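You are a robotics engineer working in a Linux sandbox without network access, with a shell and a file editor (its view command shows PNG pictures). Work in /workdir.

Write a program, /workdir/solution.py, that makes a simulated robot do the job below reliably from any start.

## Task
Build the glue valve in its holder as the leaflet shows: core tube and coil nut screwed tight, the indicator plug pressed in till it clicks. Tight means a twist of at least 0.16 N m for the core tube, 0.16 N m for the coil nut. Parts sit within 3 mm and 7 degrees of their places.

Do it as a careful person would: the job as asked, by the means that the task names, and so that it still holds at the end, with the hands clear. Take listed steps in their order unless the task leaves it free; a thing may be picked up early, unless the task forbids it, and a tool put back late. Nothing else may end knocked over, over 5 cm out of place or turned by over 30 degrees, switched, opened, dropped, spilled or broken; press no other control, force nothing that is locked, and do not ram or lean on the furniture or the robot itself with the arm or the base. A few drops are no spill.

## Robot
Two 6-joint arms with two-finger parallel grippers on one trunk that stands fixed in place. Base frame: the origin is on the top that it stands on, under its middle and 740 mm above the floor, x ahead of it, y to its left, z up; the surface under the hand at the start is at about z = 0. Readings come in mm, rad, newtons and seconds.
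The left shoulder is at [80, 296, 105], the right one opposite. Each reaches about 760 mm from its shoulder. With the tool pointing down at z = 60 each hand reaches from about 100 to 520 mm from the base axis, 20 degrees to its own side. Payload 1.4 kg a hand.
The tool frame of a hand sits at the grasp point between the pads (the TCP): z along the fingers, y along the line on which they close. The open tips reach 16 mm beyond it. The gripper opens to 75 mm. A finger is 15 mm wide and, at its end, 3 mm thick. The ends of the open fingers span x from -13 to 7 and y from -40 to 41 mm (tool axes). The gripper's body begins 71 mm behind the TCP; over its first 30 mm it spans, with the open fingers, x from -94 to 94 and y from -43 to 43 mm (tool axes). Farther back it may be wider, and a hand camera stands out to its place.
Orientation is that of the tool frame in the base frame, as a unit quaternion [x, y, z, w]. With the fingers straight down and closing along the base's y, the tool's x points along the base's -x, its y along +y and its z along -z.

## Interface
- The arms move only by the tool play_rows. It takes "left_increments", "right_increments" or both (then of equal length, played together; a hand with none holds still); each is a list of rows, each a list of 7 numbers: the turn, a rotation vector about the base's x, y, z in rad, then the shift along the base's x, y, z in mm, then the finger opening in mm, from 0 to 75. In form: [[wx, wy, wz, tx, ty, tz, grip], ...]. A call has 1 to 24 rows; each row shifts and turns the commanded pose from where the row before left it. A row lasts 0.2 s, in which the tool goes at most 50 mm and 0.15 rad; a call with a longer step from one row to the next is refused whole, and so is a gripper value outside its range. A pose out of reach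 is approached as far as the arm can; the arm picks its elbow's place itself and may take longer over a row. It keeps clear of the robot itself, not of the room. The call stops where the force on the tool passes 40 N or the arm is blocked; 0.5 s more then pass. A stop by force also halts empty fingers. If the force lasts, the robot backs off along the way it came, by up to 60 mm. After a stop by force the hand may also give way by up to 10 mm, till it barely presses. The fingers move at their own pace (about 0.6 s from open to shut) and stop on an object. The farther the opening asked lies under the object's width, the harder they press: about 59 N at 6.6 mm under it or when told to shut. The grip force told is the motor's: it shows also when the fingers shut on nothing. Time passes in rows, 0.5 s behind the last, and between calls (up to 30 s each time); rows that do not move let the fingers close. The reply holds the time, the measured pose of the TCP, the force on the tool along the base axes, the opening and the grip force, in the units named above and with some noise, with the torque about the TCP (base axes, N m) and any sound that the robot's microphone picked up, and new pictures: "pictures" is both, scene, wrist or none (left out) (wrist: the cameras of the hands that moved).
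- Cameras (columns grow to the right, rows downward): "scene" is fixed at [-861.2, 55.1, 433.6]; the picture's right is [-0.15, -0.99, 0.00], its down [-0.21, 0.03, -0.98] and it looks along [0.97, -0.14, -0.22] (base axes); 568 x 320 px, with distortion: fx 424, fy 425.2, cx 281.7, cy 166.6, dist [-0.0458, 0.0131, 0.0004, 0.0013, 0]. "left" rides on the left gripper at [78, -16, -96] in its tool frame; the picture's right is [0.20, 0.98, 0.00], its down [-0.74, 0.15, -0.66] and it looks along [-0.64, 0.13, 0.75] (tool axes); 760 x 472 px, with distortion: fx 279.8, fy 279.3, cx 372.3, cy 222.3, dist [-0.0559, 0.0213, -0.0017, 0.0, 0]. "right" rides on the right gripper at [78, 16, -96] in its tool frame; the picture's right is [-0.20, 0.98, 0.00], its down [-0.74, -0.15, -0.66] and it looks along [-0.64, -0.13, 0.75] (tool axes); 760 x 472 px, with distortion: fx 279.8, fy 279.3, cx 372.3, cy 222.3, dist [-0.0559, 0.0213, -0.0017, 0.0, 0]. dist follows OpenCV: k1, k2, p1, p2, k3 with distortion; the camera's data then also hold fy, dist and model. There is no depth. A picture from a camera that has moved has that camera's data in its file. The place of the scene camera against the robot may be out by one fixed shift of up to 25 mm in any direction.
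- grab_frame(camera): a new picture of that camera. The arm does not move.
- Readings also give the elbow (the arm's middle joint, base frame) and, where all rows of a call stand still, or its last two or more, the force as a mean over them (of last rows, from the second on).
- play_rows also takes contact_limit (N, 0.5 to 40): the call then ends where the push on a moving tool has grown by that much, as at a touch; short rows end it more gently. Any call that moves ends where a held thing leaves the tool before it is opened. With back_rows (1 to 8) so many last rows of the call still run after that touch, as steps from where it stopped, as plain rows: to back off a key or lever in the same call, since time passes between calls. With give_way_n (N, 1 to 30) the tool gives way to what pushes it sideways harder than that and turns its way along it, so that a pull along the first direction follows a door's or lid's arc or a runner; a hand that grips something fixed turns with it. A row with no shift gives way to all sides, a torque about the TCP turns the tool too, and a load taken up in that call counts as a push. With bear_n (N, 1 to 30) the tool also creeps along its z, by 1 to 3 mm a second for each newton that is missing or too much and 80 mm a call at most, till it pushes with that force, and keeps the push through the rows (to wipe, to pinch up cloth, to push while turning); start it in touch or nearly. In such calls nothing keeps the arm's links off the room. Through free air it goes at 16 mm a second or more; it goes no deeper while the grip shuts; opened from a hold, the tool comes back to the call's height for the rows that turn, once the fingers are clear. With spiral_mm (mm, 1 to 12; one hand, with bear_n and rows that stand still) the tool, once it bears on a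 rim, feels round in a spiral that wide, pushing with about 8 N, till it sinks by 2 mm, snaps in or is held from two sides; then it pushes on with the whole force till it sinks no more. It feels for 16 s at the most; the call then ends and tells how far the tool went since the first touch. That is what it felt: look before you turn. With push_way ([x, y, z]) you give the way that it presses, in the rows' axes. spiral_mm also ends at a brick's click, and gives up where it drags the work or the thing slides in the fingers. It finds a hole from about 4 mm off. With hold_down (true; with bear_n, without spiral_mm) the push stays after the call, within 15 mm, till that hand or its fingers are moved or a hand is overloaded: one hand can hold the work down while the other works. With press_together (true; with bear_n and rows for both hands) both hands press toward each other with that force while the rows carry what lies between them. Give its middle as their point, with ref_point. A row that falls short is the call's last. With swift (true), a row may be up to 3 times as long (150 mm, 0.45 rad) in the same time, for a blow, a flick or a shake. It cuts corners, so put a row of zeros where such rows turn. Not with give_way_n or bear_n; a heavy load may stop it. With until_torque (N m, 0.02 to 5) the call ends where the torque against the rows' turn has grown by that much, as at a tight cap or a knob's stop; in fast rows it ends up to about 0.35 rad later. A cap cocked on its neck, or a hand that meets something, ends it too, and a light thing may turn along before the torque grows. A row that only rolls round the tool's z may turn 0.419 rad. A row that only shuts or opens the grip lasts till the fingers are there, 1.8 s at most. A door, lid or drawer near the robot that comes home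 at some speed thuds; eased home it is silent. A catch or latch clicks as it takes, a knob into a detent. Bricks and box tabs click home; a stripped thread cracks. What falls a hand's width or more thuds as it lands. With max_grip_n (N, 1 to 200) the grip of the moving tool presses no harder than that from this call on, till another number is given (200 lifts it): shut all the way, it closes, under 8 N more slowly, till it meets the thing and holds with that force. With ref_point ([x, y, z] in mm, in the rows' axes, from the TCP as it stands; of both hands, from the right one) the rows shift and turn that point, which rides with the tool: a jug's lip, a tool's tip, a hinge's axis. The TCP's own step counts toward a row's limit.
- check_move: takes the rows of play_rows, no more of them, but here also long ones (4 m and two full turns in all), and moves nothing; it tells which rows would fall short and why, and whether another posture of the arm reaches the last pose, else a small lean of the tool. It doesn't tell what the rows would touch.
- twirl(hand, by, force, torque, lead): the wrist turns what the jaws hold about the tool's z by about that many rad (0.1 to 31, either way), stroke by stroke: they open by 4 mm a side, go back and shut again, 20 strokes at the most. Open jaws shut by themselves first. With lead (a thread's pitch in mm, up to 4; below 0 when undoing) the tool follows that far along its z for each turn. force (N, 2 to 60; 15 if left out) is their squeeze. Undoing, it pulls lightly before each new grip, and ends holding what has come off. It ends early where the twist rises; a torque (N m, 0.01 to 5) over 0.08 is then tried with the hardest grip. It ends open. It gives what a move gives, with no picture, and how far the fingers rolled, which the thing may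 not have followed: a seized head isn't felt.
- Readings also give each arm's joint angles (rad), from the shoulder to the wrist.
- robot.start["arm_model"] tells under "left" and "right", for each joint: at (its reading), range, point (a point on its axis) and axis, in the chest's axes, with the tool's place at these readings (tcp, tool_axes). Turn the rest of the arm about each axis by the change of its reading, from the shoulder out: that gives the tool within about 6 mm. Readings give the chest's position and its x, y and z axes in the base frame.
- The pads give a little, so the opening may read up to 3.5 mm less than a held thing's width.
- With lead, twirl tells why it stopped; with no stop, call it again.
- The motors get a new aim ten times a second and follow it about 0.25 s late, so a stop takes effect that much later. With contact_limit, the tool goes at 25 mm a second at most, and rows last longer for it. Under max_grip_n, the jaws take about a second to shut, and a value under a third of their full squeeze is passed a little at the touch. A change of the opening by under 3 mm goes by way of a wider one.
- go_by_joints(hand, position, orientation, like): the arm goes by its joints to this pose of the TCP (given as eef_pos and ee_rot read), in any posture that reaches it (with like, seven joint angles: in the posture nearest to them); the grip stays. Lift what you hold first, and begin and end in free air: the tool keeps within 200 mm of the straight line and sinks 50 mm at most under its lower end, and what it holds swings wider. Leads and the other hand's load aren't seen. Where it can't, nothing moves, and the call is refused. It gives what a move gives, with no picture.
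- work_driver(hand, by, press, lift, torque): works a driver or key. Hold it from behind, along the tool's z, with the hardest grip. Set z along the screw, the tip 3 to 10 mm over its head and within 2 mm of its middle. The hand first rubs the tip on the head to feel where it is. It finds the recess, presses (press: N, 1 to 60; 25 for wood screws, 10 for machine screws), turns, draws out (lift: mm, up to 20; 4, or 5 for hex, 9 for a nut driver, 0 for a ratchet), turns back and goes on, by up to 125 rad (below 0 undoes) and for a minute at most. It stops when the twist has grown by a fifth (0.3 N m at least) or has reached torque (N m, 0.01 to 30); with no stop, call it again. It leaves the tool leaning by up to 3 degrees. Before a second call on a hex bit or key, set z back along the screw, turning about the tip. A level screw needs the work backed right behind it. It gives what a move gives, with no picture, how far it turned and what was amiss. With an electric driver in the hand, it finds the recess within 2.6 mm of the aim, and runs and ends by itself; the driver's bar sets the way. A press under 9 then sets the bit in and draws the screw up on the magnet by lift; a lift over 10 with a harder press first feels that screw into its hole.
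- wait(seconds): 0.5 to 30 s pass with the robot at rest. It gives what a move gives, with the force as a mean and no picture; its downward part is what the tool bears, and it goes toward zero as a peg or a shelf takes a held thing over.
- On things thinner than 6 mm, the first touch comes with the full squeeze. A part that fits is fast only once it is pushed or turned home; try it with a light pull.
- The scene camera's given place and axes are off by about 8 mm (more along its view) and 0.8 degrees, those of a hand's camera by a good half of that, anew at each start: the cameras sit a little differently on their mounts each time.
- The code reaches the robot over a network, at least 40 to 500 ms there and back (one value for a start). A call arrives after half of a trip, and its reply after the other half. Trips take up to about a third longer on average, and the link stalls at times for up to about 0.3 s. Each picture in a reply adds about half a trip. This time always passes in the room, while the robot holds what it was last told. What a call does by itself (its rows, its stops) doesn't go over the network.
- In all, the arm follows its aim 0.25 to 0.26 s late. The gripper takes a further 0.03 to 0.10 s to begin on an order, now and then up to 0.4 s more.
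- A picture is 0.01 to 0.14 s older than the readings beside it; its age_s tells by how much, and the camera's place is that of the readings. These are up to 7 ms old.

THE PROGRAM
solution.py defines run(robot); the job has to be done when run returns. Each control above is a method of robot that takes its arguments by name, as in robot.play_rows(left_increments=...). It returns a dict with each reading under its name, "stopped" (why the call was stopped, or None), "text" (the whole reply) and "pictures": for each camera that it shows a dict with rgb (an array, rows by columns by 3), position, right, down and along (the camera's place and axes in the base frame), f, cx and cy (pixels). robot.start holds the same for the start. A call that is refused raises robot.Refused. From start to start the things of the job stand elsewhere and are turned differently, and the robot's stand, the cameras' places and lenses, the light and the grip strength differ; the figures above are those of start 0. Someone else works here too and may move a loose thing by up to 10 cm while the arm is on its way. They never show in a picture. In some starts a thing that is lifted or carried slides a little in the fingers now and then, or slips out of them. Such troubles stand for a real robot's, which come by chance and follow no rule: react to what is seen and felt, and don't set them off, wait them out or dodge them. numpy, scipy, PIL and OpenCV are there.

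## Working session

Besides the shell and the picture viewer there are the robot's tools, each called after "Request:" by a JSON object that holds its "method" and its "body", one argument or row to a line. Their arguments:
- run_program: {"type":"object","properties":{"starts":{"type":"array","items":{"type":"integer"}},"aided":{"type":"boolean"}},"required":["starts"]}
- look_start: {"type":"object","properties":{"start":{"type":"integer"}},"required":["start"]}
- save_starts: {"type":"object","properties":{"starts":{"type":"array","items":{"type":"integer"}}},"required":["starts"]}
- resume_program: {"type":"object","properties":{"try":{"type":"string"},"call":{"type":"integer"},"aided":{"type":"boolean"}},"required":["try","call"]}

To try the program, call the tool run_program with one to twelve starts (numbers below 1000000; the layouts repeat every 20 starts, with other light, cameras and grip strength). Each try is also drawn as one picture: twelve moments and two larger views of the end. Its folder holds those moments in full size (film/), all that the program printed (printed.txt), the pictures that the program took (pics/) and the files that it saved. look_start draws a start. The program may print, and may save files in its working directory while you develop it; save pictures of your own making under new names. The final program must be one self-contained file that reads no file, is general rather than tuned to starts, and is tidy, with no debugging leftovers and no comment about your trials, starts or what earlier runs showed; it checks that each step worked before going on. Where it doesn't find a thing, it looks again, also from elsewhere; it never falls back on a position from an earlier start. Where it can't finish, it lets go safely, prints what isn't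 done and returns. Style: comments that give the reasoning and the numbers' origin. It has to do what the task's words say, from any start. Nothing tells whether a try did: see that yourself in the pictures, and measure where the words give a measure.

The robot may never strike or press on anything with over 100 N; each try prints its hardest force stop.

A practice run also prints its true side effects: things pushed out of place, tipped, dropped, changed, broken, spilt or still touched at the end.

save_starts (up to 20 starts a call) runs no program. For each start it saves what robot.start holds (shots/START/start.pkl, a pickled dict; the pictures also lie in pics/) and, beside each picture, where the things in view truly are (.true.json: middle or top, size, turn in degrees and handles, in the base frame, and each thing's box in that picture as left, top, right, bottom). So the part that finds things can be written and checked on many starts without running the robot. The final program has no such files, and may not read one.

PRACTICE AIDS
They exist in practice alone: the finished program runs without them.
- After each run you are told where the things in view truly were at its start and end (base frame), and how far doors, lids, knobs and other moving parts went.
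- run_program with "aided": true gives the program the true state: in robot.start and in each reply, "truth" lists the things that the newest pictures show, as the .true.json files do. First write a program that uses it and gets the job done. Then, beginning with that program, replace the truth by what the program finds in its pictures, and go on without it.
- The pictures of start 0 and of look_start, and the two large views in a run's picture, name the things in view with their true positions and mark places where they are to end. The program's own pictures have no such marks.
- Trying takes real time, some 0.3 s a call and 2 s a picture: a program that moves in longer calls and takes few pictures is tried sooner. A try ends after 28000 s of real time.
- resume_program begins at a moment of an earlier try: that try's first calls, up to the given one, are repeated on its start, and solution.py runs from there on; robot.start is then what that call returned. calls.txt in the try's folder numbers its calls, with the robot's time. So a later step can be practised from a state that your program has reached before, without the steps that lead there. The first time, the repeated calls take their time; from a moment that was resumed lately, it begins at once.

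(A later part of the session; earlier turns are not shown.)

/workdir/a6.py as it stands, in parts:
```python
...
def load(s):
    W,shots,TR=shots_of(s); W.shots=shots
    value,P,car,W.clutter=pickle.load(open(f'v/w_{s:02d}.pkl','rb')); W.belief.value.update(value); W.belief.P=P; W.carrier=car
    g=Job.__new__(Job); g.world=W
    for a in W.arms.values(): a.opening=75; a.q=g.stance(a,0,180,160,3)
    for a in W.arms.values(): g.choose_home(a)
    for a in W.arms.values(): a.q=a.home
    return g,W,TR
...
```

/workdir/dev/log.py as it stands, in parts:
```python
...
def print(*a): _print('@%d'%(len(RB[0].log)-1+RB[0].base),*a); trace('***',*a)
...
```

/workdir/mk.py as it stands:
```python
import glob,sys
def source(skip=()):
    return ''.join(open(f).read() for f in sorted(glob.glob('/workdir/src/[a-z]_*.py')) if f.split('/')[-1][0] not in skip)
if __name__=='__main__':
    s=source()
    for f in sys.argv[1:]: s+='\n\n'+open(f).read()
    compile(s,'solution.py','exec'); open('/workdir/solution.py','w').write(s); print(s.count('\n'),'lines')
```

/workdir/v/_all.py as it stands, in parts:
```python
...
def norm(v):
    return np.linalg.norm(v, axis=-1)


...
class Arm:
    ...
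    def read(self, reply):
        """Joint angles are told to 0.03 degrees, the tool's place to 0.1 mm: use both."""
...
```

Request:
{"method": "resume_program", "body": {
  "try": "050_start103",
  "call": 154,
  "aided": true
}}

```text
start 103: the program ran to its end; ended at 858 s after 248 calls; force stops 0; side effects: none; picture: runs/052_start103/film.png
truly, at the start (base frame, mm): valve body middle [147.0, -14.0, 18.0], turned -95.0 degrees; brass nozzle middle [429.0, 301.0, 17.0], turned 76.0 degrees; armature needle middle [196.0, 200.0, 6.0], turned -93.0 degrees; return spring middle [349.0, 156.0, 33.0], turned -68.0 degrees; round coil middle [246.0, -193.0, 18.0], turned -158.0 degrees; core tube middle [420.0, -169.0, 33.0], turned -98.0 degrees; coil nut middle [309.0, -132.0, 8.0], turned -156.0 degrees; indicator plug middle [366.0, 115.0, 39.0], turned -68.0 degrees; valve parts block middle [341.0, 176.0, 15.0], turned -68.0 degrees; grease tub middle [630.0, -350.0, 37.0], turned -90.0 degrees; shim carton middle [630.0, 400.0, 26.0], turned -90.0 degrees; leaflet middle [569.0, -34.0, 133.0], turned -90.0 degrees; clogged element middle [315.0, -660.0, 32.0], turned -90.0 degrees
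truly, at the end (base frame, mm): valve body middle [325.0, -27.0, 44.0], turned -90.0 degrees; brass nozzle middle [325.0, -20.0, 31.0], turned -127.0 degrees; armature needle middle [196.0, 200.0, 6.0], turned -93.0 degrees; return spring middle [349.0, 156.0, 33.0], turned -68.0 degrees; round coil middle [246.0, -193.0, 18.0], turned -158.0 degrees; core tube middle [420.0, -169.0, 33.0], turned -98.0 degrees; coil nut middle [309.0, -132.0, 8.0], turned -156.0 degrees; indicator plug middle [366.0, 115.0, 39.0], turned -68.0 degrees; valve parts block middle [341.0, 176.0, 15.0], turned -68.0 degrees; leaflet middle [569.0, -34.0, 133.0], turned -90.0 degrees
@59 body True
@59 plan nozzle 73.4 left lean -135.0 at [402. 304.  34.] [209. 289.  17.]
@94 plan nozzle 14.5 left lean -113.0 at [210. 292.   6.] [235.  60.   6.]
@248 real 453 cpu 102 sim 858.0
```

View /workdir/runs/052_start103/film.png

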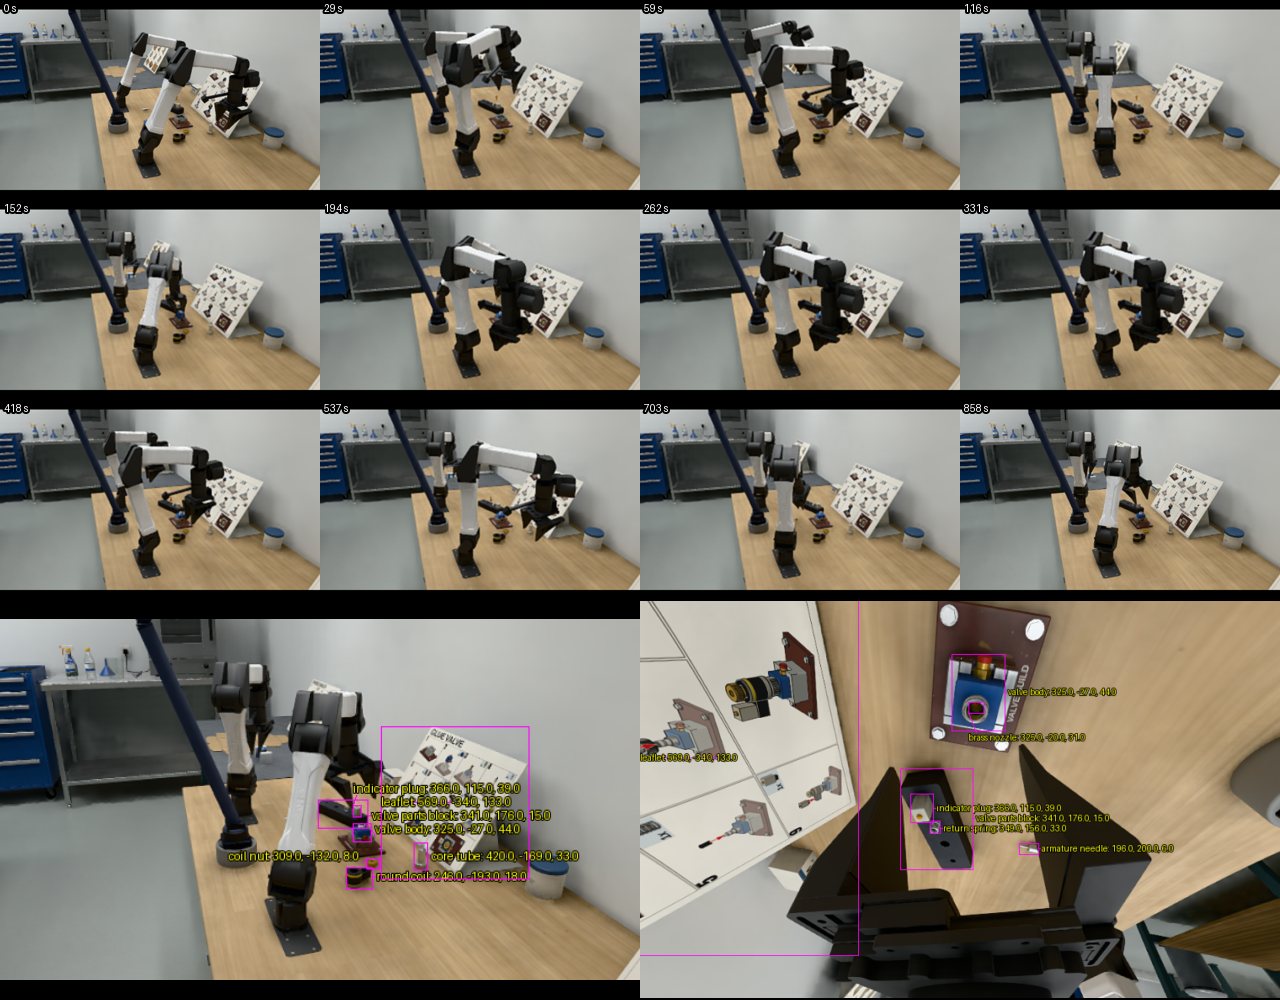

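```bash
cd /workdir; grep -n "" runs/052_start103/trace.txt | sed -n '12,70p' | cut -c1-190; awk 'length>120' src/*.py
```

```text
12:lookout [401. 305.  11.] ('left', array([350., 504., 139.]))
13:find nozzle 13 (np.float64(4.13), np.int64(3), array([403., 305.,  17.]), np.float64(-1.0)) ([391.0, 303.0, 17.0], 180)
14:59 r lookout holder hol=0.43/2.8 |  z -0.0 tilt 0.0
15:lookout [335. -22.  53.] ('right', array([ 421., -165.,  154.]))
16:*** body True
17:CHECKPOINT nozzle 59
18:*** plan nozzle 73.4 left lean -135.0 at [402. 304.  34.] [209. 289.  17.]
19:66 l expect nozzle noz=0.77/1.3 |  z 34.0 tilt 180.0 | true [391, 303, 17] foot 0 tilt 180 yaw 97
20:69 l expect nozzle noz=0.78/0.9 |  z 34.0 tilt 180.0 | true [391, 303, 17] foot 0 tilt 180 yaw 97
21:72 l expect nozzle noz=0.71/1.2 |  z 34.0 tilt 180.0 | true [391, 303, 17] foot 0 tilt 180 yaw 97
22:74 l seize nozzle noz=0.69/1.3 |  z 34.1 tilt 179.7 | true [391, 304, 17] foot 0 tilt 180 yaw 97
23:76 l expect nozzle noz=0.81/0.9 |  z 62.8 tilt 179.7 | true [391, 304, 46] foot 29 tilt 180 yaw 97
24:80 l put_down nozzle noz=0.70/0.8 |  z 27.0 tilt 108.5 | true [187, 278, 18] foot 6 tilt 109 yaw 131
25:82 l put_down nozzle noz=0.46/0.6 |  z 19.2 tilt 108.0 | true [185, 278, 11] foot -1 tilt 108 yaw 131
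26:86 l put_down nozzle noz=0.44/1.1 |  z 19.0 tilt 108.3 | true [187, 279, 7] foot -1 tilt 90 yaw 127
27:find nozzle 1 (np.float64(0.58), np.int64(1), array([198., 282.,   6.]), np.float64(0.0)) ([187.0, 279.0, 7.0], 90)
28:94 lookout (no nozzle)
29:lookout [192. 278.   6.] ('right', array([302., 104., 134.]))
30:find nozzle 2 (np.float64(1.01), np.int64(2), array([198., 282.,   6.]), np.float64(0.0)) ([187.0, 279.0, 7.0], 90)
31:*** plan nozzle 14.5 left lean -113.0 at [210. 292.   6.] [235.  60.   6.]
32:101 l expect nozzle noz=0.61/0.3 |  z 6.5 tilt 90.0 | true [187, 279, 7] foot -1 tilt 90 yaw 127
33:105 l expect nozzle noz=0.58/0.7 |  z 6.5 tilt 90.0 | true [187, 279, 7] foot -1 tilt 90 yaw 127
34:119 l expect nozzle noz=0.52/0.6 |  z 6.5 tilt 90.0 | true [187, 279, 7] foot -1 tilt 90 yaw 127
35:133 l seize nozzle noz=0.49/0.9 |  z 6.4 tilt 89.9 | true [187, 280, 6] foot -1 tilt 90 yaw 128
36:135 l expect nozzle noz=0.62/0.5 |  z 37.1 tilt 90.4 | true [190, 280, 37] foot 29 tilt 91 yaw 128
37:139 l put_down nozzle hol=0.70/2.5 noz=0.52/0.4 |  z 16.9 tilt 90.4 | true [213, 49, 17] foot 10 tilt 91 yaw 138
38:141 l put_down nozzle hol=0.68/1.6 noz=0.54/0.5 |  z 5.5 tilt 90.1 | true [213, 48, 7] foot -1 tilt 90 yaw 138
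39:145 l put_down nozzle hol=0.75/1.5 noz=0.64/0.3 |  z 5.4 tilt 89.6 | true [213, 48, 6] foot -1 tilt 90 yaw 138
40:plan nozzle 9.7 right lean -60.0 at [234.  61.   5.] None
41:152 r expect nozzle hol=0.61/3.1 noz=0.60/1.1 |  z 6.0 tilt 89.7 | true [213, 48, 6] foot -1 tilt 90 yaw 138
42:155 r expect nozzle hol=0.63/2.1 noz=0.50/1.1 |  z 6.3 tilt 89.5 | true [213, 48, 6] foot -1 tilt 90 yaw 138
43:160 r expect nozzle hol=0.62/1.4 noz=0.51/0.9 |  z 6.6 tilt 89.6 | true [213, 48, 6] foot -1 tilt 90 yaw 138
44:162 r seize nozzle hol=0.61/1.0 noz=0.53/1.0 |  z 6.9 tilt 89.8 | true [213, 49, 7] foot -1 tilt 90 yaw 138
45:164 r expect nozzle hol=0.61/1.2 noz=0.64/1.1 |  z 37.0 tilt 89.6 | true [213, 49, 36] foot 28 tilt 90 yaw 138
46:168 r expect nozzle hol=0.66/3.2 noz=0.71/0.7 bod=0.60/0.5 | xy [2.13 1.43] depth -35.1 sd [0.55 0.35 0.95] z 74.7 tilt 0.2 | true [326, -22, 92] foot 75 tilt 1 yaw -123
47:172 l witnesses nozzle hol=0.61/1.3 bod=0.55/0.3 noz=0.57/0.7 | xy [2.1  1.15] depth -35.4 sd [0.45 0.4  0.62] z 75.0 tilt 0.2 | true [326, -22, 92] foot 75 tilt 1 yaw -123
48:184 r hover nozzle hol=0.68/1.6 noz=0.73/0.7 bod=0.54/0.4 | xy [0.43 0.15] depth -3.3 sd [0.34 0.21 0.6 ] z 42.9 tilt 0.8 | true [325, -20, 60] foot 43 tilt 2 yaw -122
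49:185 l hover nozzle hol=0.60/0.7 bod=0.41/0.3 | xy [0.44 0.15] depth -3.3 sd [0.34 0.23 0.61] z 42.9 tilt 0.8 | true [325, -20, 60] foot 43 tilt 2 yaw -122
50:190 r hover nozzle hol=0.68/1.3 noz=0.75/0.7 bod=0.51/0.4 | xy [-0.06 -0.07] depth -2.6 sd [0.32 0.19 0.59] z 42.2 tilt 0.7 | true [325, -20, 59] foot 42 tilt 1 yaw -122
51:191 l hover nozzle hol=0.58/0.7 bod=0.42/0.3 | xy [-0.05 -0.06] depth -2.6 sd [0.33 0.22 0.6 ] z 42.2 tilt 0.7 | true [325, -20, 59] foot 42 tilt 1 yaw -122
52:193 r insert nozzle hol=0.69/1.0 bod=0.56/0.3 noz=0.67/0.6 | xy [0.44 0.63] depth 0.5 sd [0.31 0.18 0.58] z 39.2 tilt 1.5 | true [326, -20, 56] foot 39 tilt 2 yaw -122
53:199 r hover nozzle hol=0.68/1.5 noz=0.66/0.6 bod=0.49/0.6 | xy [-0.42 -0.07] depth -2.3 sd [0.31 0.18 0.58] z 41.9 tilt 1.0 | true [325, -19, 59] foot 42 tilt 1 yaw -122
54:200 l hover nozzle hol=0.59/0.7 bod=0.45/0.3 | xy [-0.41 -0.06] depth -2.3 sd [0.32 0.21 0.59] z 41.9 tilt 1.0 | true [325, -19, 59] foot 42 tilt 1 yaw -122
55:202 r insert nozzle hol=0.68/1.9 bod=0.55/0.6 noz=0.68/0.6 | xy [0.19 0.81] depth 0.6 sd [0.3  0.17 0.57] z 39.1 tilt 1.7 | true [326, -20, 56] foot 39 tilt 2 yaw -122
56:208 r hover nozzle hol=0.67/1.5 noz=0.73/0.5 bod=0.52/0.5 | xy [-0.36  0.39] depth -2.3 sd [0.3  0.17 0.57] z 42.0 tilt 1.1 | true [325, -19, 59] foot 42 tilt 2 yaw -122
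57:209 l hover nozzle hol=0.58/0.6 bod=0.42/0.3 | xy [-0.36  0.39] depth -2.3 sd [0.31 0.2  0.58] z 42.0 tilt 1.1 | true [325, -20, 59] foot 42 tilt 2 yaw -122
58:217 r hover nozzle hol=0.67/1.1 noz=0.76/0.5 bod=0.51/0.3 | xy [-0.42  0.87] depth -3.3 sd [0.3  0.17 0.57] z 43.0 tilt 1.0 | true [326, -19, 60] foot 43 tilt 2 yaw -122
59:218 l hover nozzle hol=0.58/0.5 bod=0.41/0.3 | xy [-0.41  0.87] depth -3.3 sd [0.31 0.2  0.58] z 43.0 tilt 1.0 | true [326, -19, 60] foot 43 tilt 2 yaw -122
60:220 r insert nozzle hol=0.67/1.5 bod=0.56/0.6 noz=0.68/0.5 | xy [0.13 1.09] depth 0.7 sd [0.29 0.16 0.56] z 39.0 tilt 1.9 | true [326, -20, 56] foot 39 tilt 3 yaw -122
61:227 r hover nozzle hol=0.68/1.1 noz=0.69/0.5 bod=0.50/0.3 | xy [-0.06 -0.74] depth -3.0 sd [0.29 0.17 0.56] z 42.7 tilt 0.3 | true [324, -20, 60] foot 43 tilt 1 yaw -122
62:228 l hover nozzle hol=0.57/0.5 bod=0.42/0.3 | xy [-0.06 -0.73] depth -3.0 sd [0.3  0.2  0.57] z 42.7 tilt 0.3 | true [324, -20, 60] foot 43 tilt 1 yaw -122
63:230 r insert nozzle hol=0.69/1.1 bod=0.57/0.7 noz=0.72/0.5 | xy [0.57 0.13] depth 0.4 sd [0.28 0.16 0.55] z 39.3 tilt 1.6 | true [325, -21, 57] foot 39 tilt 2 yaw -122
64:232 r insert nozzle hol=0.68/1.2 noz=0.72/0.4 bod=0.58/0.8 | xy [0.45 0.28] depth 0.6 sd [0.28 0.16 0.55] z 39.0 tilt 1.2 | true [325, -20, 56] foot 39 tilt 2 yaw -122
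65:236 bring (no nozzle)
66:244 lookout (no nozzle)
67:lookout [335. -21.  64.] ('right', array([ 371., -152.,  198.]))
68:248 lookout (no nozzle)
69:lookout [335. -21.  53.] ('right', array([336., -94., 232.]))
70:*** ok nozzle 248 14.0 0
```

```bash
cd /workdir && python3 mk.py && cp solution.py v/clean_053.py && rm -rf v/src_053 && cp -r src v/src_053 && python3 -m pyflakes solution.py 2>&1 | head; grep -n "open(\|pickle\|truth\|import " solution.py
```

```text
2324 lines
python3.13: No module named pyflakes
18:import collections
19:import contextlib
20:import functools
21:import itertools
23:import cv2
24:import numpy as np
25:from scipy.spatial import ConvexHull
```

Request:
{"method": "run_program", "body": {
  "starts": [201,202,204,205,207,208,211,213,214,217]
}}

```text
start 201: the program ran to its end; ended at 1414 s after 821 calls; force stops 0; side effects: none; picture: runs/053_start201/film.png
truly, at the start (base frame, mm): valve body middle [300.0, -29.0, 18.0], turned -7.0 degrees; brass nozzle middle [322.0, -193.0, 17.0], turned -150.0 degrees; armature needle middle [388.0, 204.0, 6.0], turned -157.0 degrees; return spring middle [444.0, -7.0, 33.0], turned -88.0 degrees; round coil middle [396.0, -423.0, 18.0], turned -64.0 degrees; core tube middle [267.0, 41.0, 33.0], turned 31.0 degrees; coil nut middle [270.0, -185.0, 8.0], turned -136.0 degrees; indicator plug middle [446.0, -51.0, 39.0], turned -88.0 degrees; leaflet middle [613.0, -111.0, 133.0], turned -93.0 degrees; shim carton middle [680.0, 250.0, 26.0], turned -90.0 degrees; valve parts block middle [443.0, 15.0, 15.0], turned -88.0 degrees; grease tub middle [680.0, -500.0, 37.0], turned -90.0 degrees
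truly, at the end (base frame, mm): valve body middle [375.0, -177.0, 44.0], turned -91.0 degrees; round coil middle [375.0, -157.0, 84.0], turned -91.0 degrees; core tube middle [375.0, -170.0, 85.0], turned 4.0 degrees; coil nut middle [375.0, -170.0, 111.0], turned -101.0 degrees; indicator plug middle [375.0, -137.0, 101.0], turned -91.0 degrees; clogged element middle [365.0, -810.0, 32.0], turned -90.0 degrees
truly, parts that move: brown mailer right inner wall turns from 90 (shut) to 0 (open) degrees: 0 at the start, 0 to 0 on the way, 0 at the end
The tube is tight: 0.47 N m.
The nut is tight: 0.28 N m.
The valve is built.

start 202: the program ran to its end; ended at 1990 s after 1067 calls; force stops 0; side effects: none; picture: runs/053_start202/film.png
truly, at the start (base frame, mm): valve body middle [281.0, 232.0, 18.0], turned -117.0 degrees; brass nozzle middle [377.0, 440.0, 17.0], turned 16.0 degrees; armature needle middle [316.0, 29.0, 6.0], turned 85.0 degrees; return spring middle [460.0, 344.0, 33.0], turned -99.0 degrees; round coil middle [408.0, -49.0, 18.0], turned 166.0 degrees; core tube middle [198.0, 145.0, 33.0], turned -53.0 degrees; coil nut middle [327.0, -13.0, 8.0], turned 8.0 degrees; indicator plug middle [453.0, 301.0, 39.0], turned -99.0 degrees; valve parts block middle [463.0, 366.0, 15.0], turned -99.0 degrees; clogged element middle [365.0, -510.0, 32.0], turned -90.0 degrees; leaflet middle [634.0, 130.0, 133.0], turned -90.0 degrees; grease tub middle [680.0, -200.0, 37.0], turned -90.0 degrees; shim carton middle [680.0, 550.0, 26.0], turned -90.0 degrees; filter cover middle [345.0, -710.0, 89.0], turned -90.0 degrees
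truly, at the end (base frame, mm): valve body middle [375.0, 123.0, 44.0], turned -91.0 degrees; round coil middle [374.0, 143.0, 84.0], turned -89.0 degrees; core tube middle [375.0, 130.0, 85.0], turned -115.0 degrees; coil nut middle [375.0, 130.0, 111.0], turned 40.0 degrees; indicator plug middle [374.0, 163.0, 101.0], turned -91.0 degrees; clogged element middle [365.0, -510.0, 32.0], turned -90.0 degrees; filter cover middle [345.0, -710.0, 89.0], turned -90.0 degrees; valve parts block middle [463.0, 366.0, 15.0], turned -99.0 degrees
needle: the needle does not go in
The tube is tight: 0.45 N m.
The nut is tight: 0.27 N m.
The valve is built.

start 204: the program ran to its end; ended at 1506 s after 812 calls; force stops 0; side effects: none; picture: runs/053_start204/film.png
truly, at the start (base frame, mm): valve body middle [429.0, 285.0, 18.0], turned 0.0 degrees; brass nozzle middle [496.0, 24.0, 17.0], turned 125.0 degrees; armature needle middle [285.0, -45.0, 6.0], turned -180.0 degrees; return spring middle [433.0, 111.0, 33.0], turned -86.0 degrees; round coil middle [245.0, -193.0, 18.0], turned -31.0 degrees; core tube middle [157.0, 73.0, 33.0], turned -34.0 degrees; coil nut middle [453.0, 8.0, 8.0], turned 152.0 degrees; indicator plug middle [436.0, 67.0, 39.0], turned -86.0 degrees; valve parts block middle [432.0, 133.0, 15.0], turned -86.0 degrees; shim carton middle [680.0, 350.0, 26.0], turned -90.0 degrees; grease tub middle [680.0, -400.0, 37.0], turned -90.0 degrees; leaflet middle [634.0, -70.0, 133.0], turned -90.0 degrees; clogged element middle [365.0, -710.0, 32.0], turned -90.0 degrees
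truly, at the end (base frame, mm): valve body middle [375.0, -77.0, 44.0], turned -91.0 degrees; round coil middle [375.0, -57.0, 84.0], turned -91.0 degrees; core tube middle [375.0, -70.0, 85.0], turned -96.0 degrees; coil nut middle [375.0, -70.0, 111.0], turned 157.0 degrees; indicator plug middle [376.0, -38.0, 101.0], turned -92.0 degrees; clogged element middle [365.0, -710.0, 32.0], turned -90.0 degrees
The tube is tight: 0.38 N m.
The nut is tight: 0.27 N m.
The valve is built.

start 205: the program ran to its end; ended at 1433 s after 845 calls; force stops 0; side effects: none; picture: runs/053_start205/film.png
truly, at the start (base frame, mm): valve body middle [306.0, 153.0, 18.0], turned -99.0 degrees; brass nozzle middle [449.0, 254.0, 17.0], turned -118.0 degrees; armature needle middle [331.0, -115.0, 6.0], turned 166.0 degrees; round coil middle [319.0, -215.0, 18.0], turned 176.0 degrees; core tube middle [228.0, 29.0, 33.0], turned 43.0 degrees; coil nut middle [204.0, -75.0, 8.0], turned 53.0 degrees; indicator plug middle [298.0, 227.0, 39.0], turned -100.0 degrees; valve parts block middle [309.0, 292.0, 15.0], turned -100.0 degrees; grease tub middle [630.0, -300.0, 37.0], turned -90.0 degrees; shim carton middle [630.0, 450.0, 26.0], turned -90.0 degrees; leaflet middle [559.0, -17.0, 133.0], turned -90.0 degrees
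truly, at the end (base frame, mm): valve body middle [325.0, 23.0, 44.0], turned -91.0 degrees; round coil middle [326.0, 44.0, 84.0], turned -92.0 degrees; core tube middle [325.0, 30.0, 85.0], turned 75.0 degrees; coil nut middle [325.0, 30.0, 111.0], turned 128.0 degrees; indicator plug middle [326.0, 63.0, 101.0], turned -93.0 degrees; clogged element middle [315.0, -610.0, 32.0], turned -90.0 degrees; valve parts block middle [309.0, 292.0, 15.0], turned -100.0 degrees; filter cover middle [295.0, -810.0, 89.0], turned -90.0 degrees
The tube is tight: 0.44 N m.
The nut is tight: 0.26 N m.
The valve is built.

start 207: the program ran to its end; ended at 1460 s after 895 calls; force stops 0; side effects: none; picture: runs/053_start207/film.png
truly, at the start (base frame, mm): valve body middle [247.0, 127.0, 18.0], turned 86.0 degrees; brass nozzle middle [422.0, 357.0, 17.0], turned 100.0 degrees; armature needle middle [459.0, -52.0, 6.0], turned -138.0 degrees; return spring middle [435.0, 167.0, 33.0], turned -54.0 degrees; round coil middle [407.0, -135.0, 18.0], turned -24.0 degrees; core tube middle [262.0, 36.0, 33.0], turned -157.0 degrees; coil nut middle [482.0, 54.0, 8.0], turned -162.0 degrees; indicator plug middle [461.0, 131.0, 39.0], turned -54.0 degrees; valve parts block middle [422.0, 185.0, 15.0], turned -54.0 degrees; grease tub middle [680.0, -300.0, 37.0], turned -90.0 degrees; clogged element middle [365.0, -610.0, 32.0], turned -90.0 degrees; shim carton middle [680.0, 450.0, 26.0], turned -90.0 degrees; leaflet middle [634.0, 30.0, 133.0], turned -90.0 degrees
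truly, at the end (base frame, mm): valve body middle [375.0, 23.0, 44.0], turned -91.0 degrees; round coil middle [375.0, 43.0, 84.0], turned -90.0 degrees; core tube middle [375.0, 30.0, 85.0], turned 171.0 degrees; coil nut middle [375.0, 30.0, 111.0], turned -147.0 degrees; indicator plug middle [375.0, 63.0, 101.0], turned -91.0 degrees; clogged element middle [365.0, -610.0, 32.0], turned -90.0 degrees; valve parts block middle [422.0, 185.0, 15.0], turned -54.0 degrees; filter cover middle [345.0, -810.0, 89.0], turned -90.0 degrees
The tube is tight: 0.37 N m.
The nut is tight: 0.26 N m.
The valve is built.

start 208: the program ran to its end; ended at 1528 s after 852 calls; force stops 0; side effects: none; picture: runs/053_start208/film.png
truly, at the start (base frame, mm): valve body middle [249.0, 123.0, 18.0], turned -148.0 degrees; brass nozzle middle [223.0, 320.0, 17.0], turned -77.0 degrees; armature needle middle [243.0, 419.0, 6.0], turned -24.0 degrees; return spring middle [436.0, 374.0, 33.0], turned -53.0 degrees; round coil middle [334.0, -102.0, 18.0], turned -93.0 degrees; core tube middle [420.0, 239.0, 33.0], turned 140.0 degrees; coil nut middle [336.0, -16.0, 8.0], turned -177.0 degrees; indicator plug middle [463.0, 339.0, 39.0], turned -53.0 degrees; valve parts block middle [423.0, 392.0, 15.0], turned -53.0 degrees; clogged element middle [365.0, -510.0, 32.0], turned -90.0 degrees; leaflet middle [634.0, 130.0, 133.0], turned -90.0 degrees; grease tub middle [680.0, -200.0, 37.0], turned -90.0 degrees
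truly, at the end (base frame, mm): valve body middle [375.0, 123.0, 44.0], turned -91.0 degrees; round coil middle [375.0, 144.0, 84.0], turned -91.0 degrees; core tube middle [375.0, 130.0, 85.0], turned 102.0 degrees; coil nut middle [375.0, 130.0, 111.0], turned 178.0 degrees; indicator plug middle [375.0, 163.0, 101.0], turned -92.0 degrees; clogged element middle [365.0, -510.0, 32.0], turned -90.0 degrees; valve parts block middle [423.0, 392.0, 15.0], turned -53.0 degrees; filter cover middle [345.0, -710.0, 89.0], turned -90.0 degrees
The tube is tight: 0.46 N m.
nut: the left arm stopped: the nut slipped out
The nut is tight: 0.27 N m.
The valve is built.

start 211: the program ran to its end; ended at 1776 s after 876 calls; force stops 0; side effects: none; picture: runs/053_start211/film.png
truly, at the start (base frame, mm): valve body middle [543.0, 145.0, 18.0], turned 22.0 degrees; brass nozzle middle [256.0, -30.0, 17.0], turned -95.0 degrees; armature needle middle [247.0, -158.0, 6.0], turned 97.0 degrees; return spring middle [448.0, -5.0, 33.0], turned -75.0 degrees; round coil middle [478.0, -227.0, 18.0], turned -50.0 degrees; core tube middle [341.0, -344.0, 33.0], turned -14.0 degrees; coil nut middle [455.0, -292.0, 8.0], turned -6.0 degrees; indicator plug middle [459.0, -48.0, 39.0], turned -75.0 degrees; leaflet middle [634.0, -170.0, 133.0], turned -90.0 degrees; valve parts block middle [443.0, 16.0, 15.0], turned -75.0 degrees; shim carton middle [680.0, 250.0, 26.0], turned -90.0 degrees
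truly, at the end (base frame, mm): valve body middle [375.0, -177.0, 44.0], turned -91.0 degrees; round coil middle [375.0, -157.0, 84.0], turned -90.0 degrees; core tube middle [375.0, -170.0, 85.0], turned 22.0 degrees; coil nut middle [375.0, -170.0, 111.0], turned 17.0 degrees; indicator plug middle [375.0, -137.0, 101.0], turned -90.0 degrees; exchange valve middle [295.0, 720.0, 23.0], turned -90.0 degrees; clogged element middle [365.0, -810.0, 32.0], turned -90.0 degrees; brown mailer right inner wall middle [210.0, 868.0, 2.0], turned to 0.0 degrees (shut 90.0, open 0.0)
truly, parts that move: brown mailer right inner wall turns from 90 (shut) to 0 (open) degrees: 0 at the start, 0 to 0 on the way, 0 at the end
The tube is tight: 0.51 N m.
The nut is tight: 0.30 N m.
The valve is built.

start 213: the program ran to its end; ended at 1440 s after 806 calls; force stops 0; side effects: none; picture: runs/053_start213/film.png
truly, at the start (base frame, mm): valve body middle [434.0, 285.0, 18.0], turned 98.0 degrees; brass nozzle middle [217.0, 285.0, 17.0], turned 48.0 degrees; armature needle middle [451.0, 189.0, 6.0], turned 174.0 degrees; return spring middle [312.0, 315.0, 33.0], turned -93.0 degrees; round coil middle [422.0, 11.0, 18.0], turned 117.0 degrees; core tube middle [489.0, 70.0, 33.0], turned 72.0 degrees; coil nut middle [423.0, -88.0, 8.0], turned -26.0 degrees; indicator plug middle [310.0, 271.0, 39.0], turned -93.0 degrees; valve parts block middle [313.0, 336.0, 15.0], turned -93.0 degrees; clogged element middle [365.0, -510.0, 32.0], turned -90.0 degrees; leaflet middle [634.0, 130.0, 133.0], turned -90.0 degrees; grease tub middle [680.0, -200.0, 37.0], turned -90.0 degrees
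truly, at the end (base frame, mm): valve body middle [375.0, 123.0, 44.0], turned -91.0 degrees; round coil middle [375.0, 143.0, 84.0], turned -89.0 degrees; core tube middle [375.0, 130.0, 85.0], turned 102.0 degrees; coil nut middle [375.0, 130.0, 111.0], turned -3.0 degrees; indicator plug middle [374.0, 163.0, 101.0], turned -90.0 degrees; valve parts block middle [313.0, 336.0, 15.0], turned -93.0 degrees; clogged element middle [365.0, -510.0, 32.0], turned -90.0 degrees; filter cover middle [345.0, -710.0, 89.0], turned -90.0 degrees
The tube is tight: 0.39 N m.
The nut is tight: 0.27 N m.
The valve is built.

start 214: the program ran to its end; ended at 1717 s after 1036 calls; force stops 0; side effects: none; picture: runs/053_start214/film.png
truly, at the start (base frame, mm): valve body middle [414.0, -214.0, 18.0], turned -35.0 degrees; brass nozzle middle [487.0, 179.0, 17.0], turned 61.0 degrees; round coil middle [160.0, -101.0, 18.0], turned 118.0 degrees; core tube middle [316.0, -177.0, 33.0], turned -67.0 degrees; coil nut middle [261.0, -22.0, 8.0], turned 74.0 degrees; valve parts block middle [341.0, 141.0, 15.0], turned -105.0 degrees; leaflet middle [622.0, -118.0, 133.0], turned -92.0 degrees; shim carton middle [680.0, 350.0, 26.0], turned -90.0 degrees; grease tub middle [680.0, -400.0, 37.0], turned -90.0 degrees; clogged element middle [365.0, -710.0, 32.0], turned -90.0 degrees
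truly, at the end (base frame, mm): valve body middle [375.0, -77.0, 44.0], turned -91.0 degrees; round coil middle [375.0, -57.0, 84.0], turned -91.0 degrees; core tube middle [375.0, -70.0, 85.0], turned -33.0 degrees; coil nut middle [375.0, -70.0, 111.0], turned 52.0 degrees; indicator plug middle [376.0, -37.0, 101.0], turned -91.0 degrees; clogged element middle [365.0, -710.0, 32.0], turned -90.0 degrees; valve parts block middle [341.0, 141.0, 15.0], turned -105.0 degrees; exchange valve middle [295.0, 820.0, 23.0], turned -90.0 degrees
body: the right arm stopped: it fell short of its aim
nozzle: the nozzle is not seen where it was
The tube is tight: 0.38 N m.
The nut is tight: 0.30 N m.
The valve is built.

start 217: the program ran to its end; ended at 1536 s after 868 calls; force stops 0; side effects: none; picture: runs/053_start217/film.png
truly, at the start (base frame, mm): valve body middle [202.0, -3.0, 18.0], turned -176.0 degrees; brass nozzle middle [441.0, 25.0, 17.0], turned 56.0 degrees; armature needle middle [225.0, 61.0, 6.0], turned -86.0 degrees; round coil middle [369.0, -182.0, 18.0], turned -166.0 degrees; core tube middle [220.0, -99.0, 33.0], turned -29.0 degrees; coil nut middle [358.0, 101.0, 8.0], turned 34.0 degrees; indicator plug middle [216.0, 156.0, 39.0], turned -107.0 degrees; valve parts block middle [235.0, 220.0, 15.0], turned -107.0 degrees; grease tub middle [630.0, -350.0, 37.0], turned -90.0 degrees; shim carton middle [630.0, 400.0, 26.0], turned -90.0 degrees; leaflet middle [584.0, -20.0, 133.0], turned -90.0 degrees; clogged element middle [315.0, -660.0, 32.0], turned -90.0 degrees
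truly, at the end (base frame, mm): valve body middle [325.0, -27.0, 44.0], turned -91.0 degrees; round coil middle [325.0, -7.0, 84.0], turned -91.0 degrees; core tube middle [325.0, -20.0, 85.0], turned 24.0 degrees; coil nut middle [325.0, -20.0, 111.0], turned -161.0 degrees; indicator plug middle [325.0, 12.0, 101.0], turned -92.0 degrees; valve parts block middle [235.0, 220.0, 15.0], turned -107.0 degrees; clogged element middle [315.0, -660.0, 32.0], turned -90.0 degrees; filter cover middle [295.0, -860.0, 89.0], turned -90.0 degrees; exchange valve middle [245.0, 870.0, 23.0], turned -90.0 degrees
The tube is tight: 0.41 N m.
The nut is tight: 0.28 N m.
The valve is built.
```

```bash
cd /workdir; ls runs/053_start201/pics | head -6; ls runs/053_start201/pics | wc -l; python3 -c "
import json,glob
print(open(sorted(glob.glob('runs/053_start201/pics/*.json'))[30]).read()[:900])"; cat > a38.py <<'EOF'
import sys,glob,json,cv2,numpy as np,os
H={201:(375,-170),202:(375,130),204:(375,-70),205:(325,30),207:(375,30),208:(375,130),211:(375,-170),213:(375,130),214:(375,-70),217:(325,-20)}
def crops(run,xy,z=65,mm=48,size=150):
    out=[]
    for f in sorted(glob.glob(f'runs/{run}/pics/*.json'),key=lambda f:int(os.path.basename(f).split('_')[0])):
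        if 'scene' in f or 'true' in f: continue
        c=json.load(open(f)); c=c.get('camera',c); d=np.r_[xy,z]-c['position']; x,y,w=(d@np.array(c[k]) for k in('right','down','along'))
        if w<40 or np.linalg.norm(d)>290: continue
        u,v=c['cx']+c['f']*x/w,c['cy']+c['f']*y/w
        if not(20<u<740 and 20<v<450): continue
        out.append((f,u,v,mm*c['f']/w))
    return out
def tile(f,u,v,r,size=150):
    im=cv2.imread(f[:-5]+'.png'); k=size/2/r
    t=cv2.warpAffine(im,np.array([[k,0,size/2-k*u],[0,k,size/2-k*v]]),(size,size),flags=cv2.INTER_CUBIC); t=cv2.rotate((255*(t/255.)**.8).astype(np.uint8),cv2.ROTATE_180)
    cv2.putText(t,os.path.basename(f)[:-5],(2,11),0,.38,(0,0,0),3); cv2.putText(t,os.path.basename(f)[:-5],(2,11),0,.38,(255,255,255),1); return t
if __name__=='__main__':
    rows=[]
    for s in map(int,sys.argv[2:]):
        C=crops(f'{sys.argv[1]}_start{s}',H[s]); C=C[int(.12*len(C)):int(.62*len(C))]; idx=np.linspace(0,len(C)-1,20).round().astype(int)
        T=[tile(*C[i]) for i in idx]; rows+=[np.hstack(T[:10]),np.hstack(T[10:]),np.zeros((8,1500,3),np.uint8)]
    cv2.imwrite('v/a.png',np.vstack(rows))
EOF
python3 a38.py 053 201 202 204 205
```

```text
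000_left.json
000_left.png
000_right.json
000_right.png
000_scene.json
000_scene.png
280
{"position": [289.9, -190.0, 203.6], "right": [-0.2138, 0.9769, 0.0059], "down": [0.6621, 0.1405, 0.7361], "along": [0.7183, 0.1612, -0.6769], "f": 279.8, "cx": 372.3, "cy": 222.3, "fy": 279.3, "dist": [-0.0559, 0.0213, -0.0017, 0.0, 0], "model": "radial", "age_s": 0.116}
```

View /workdir/v/a.png

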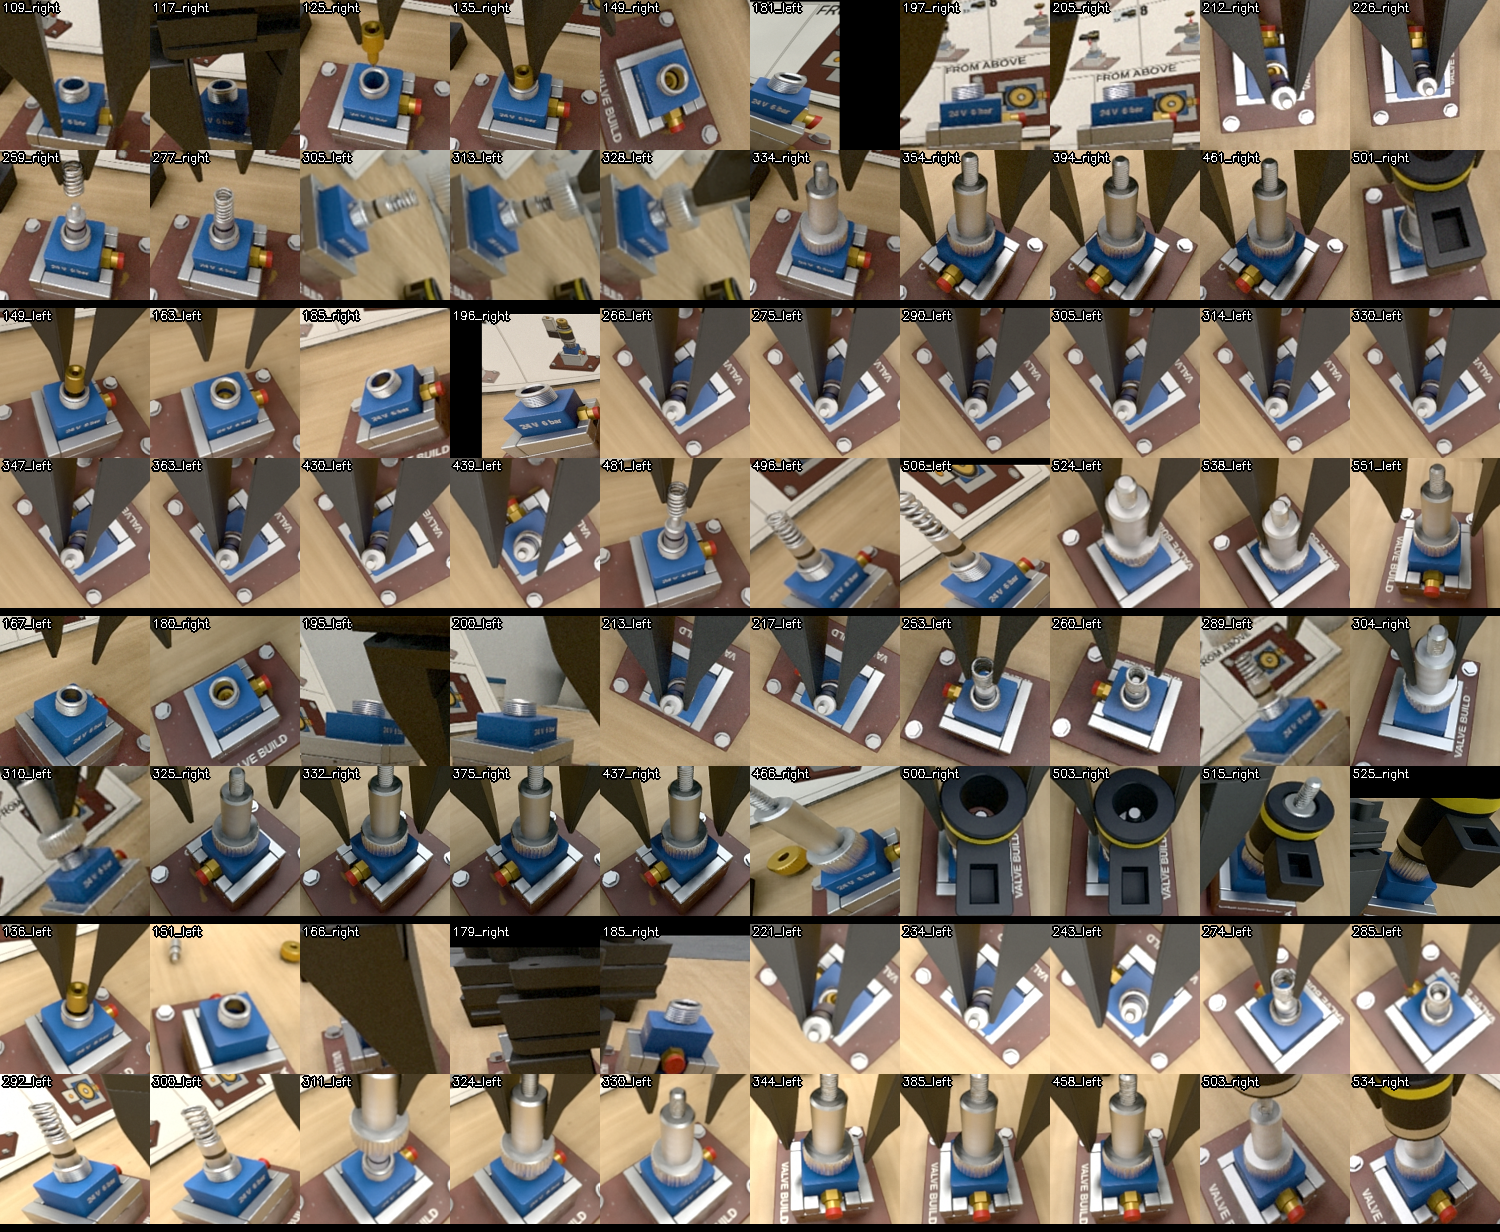

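```bash
cd /workdir && python3 a38.py 053 207 208 211 && cp v/a.png v/b.png && python3 a38.py 053 213 214 217
```

```text
(no output)
```

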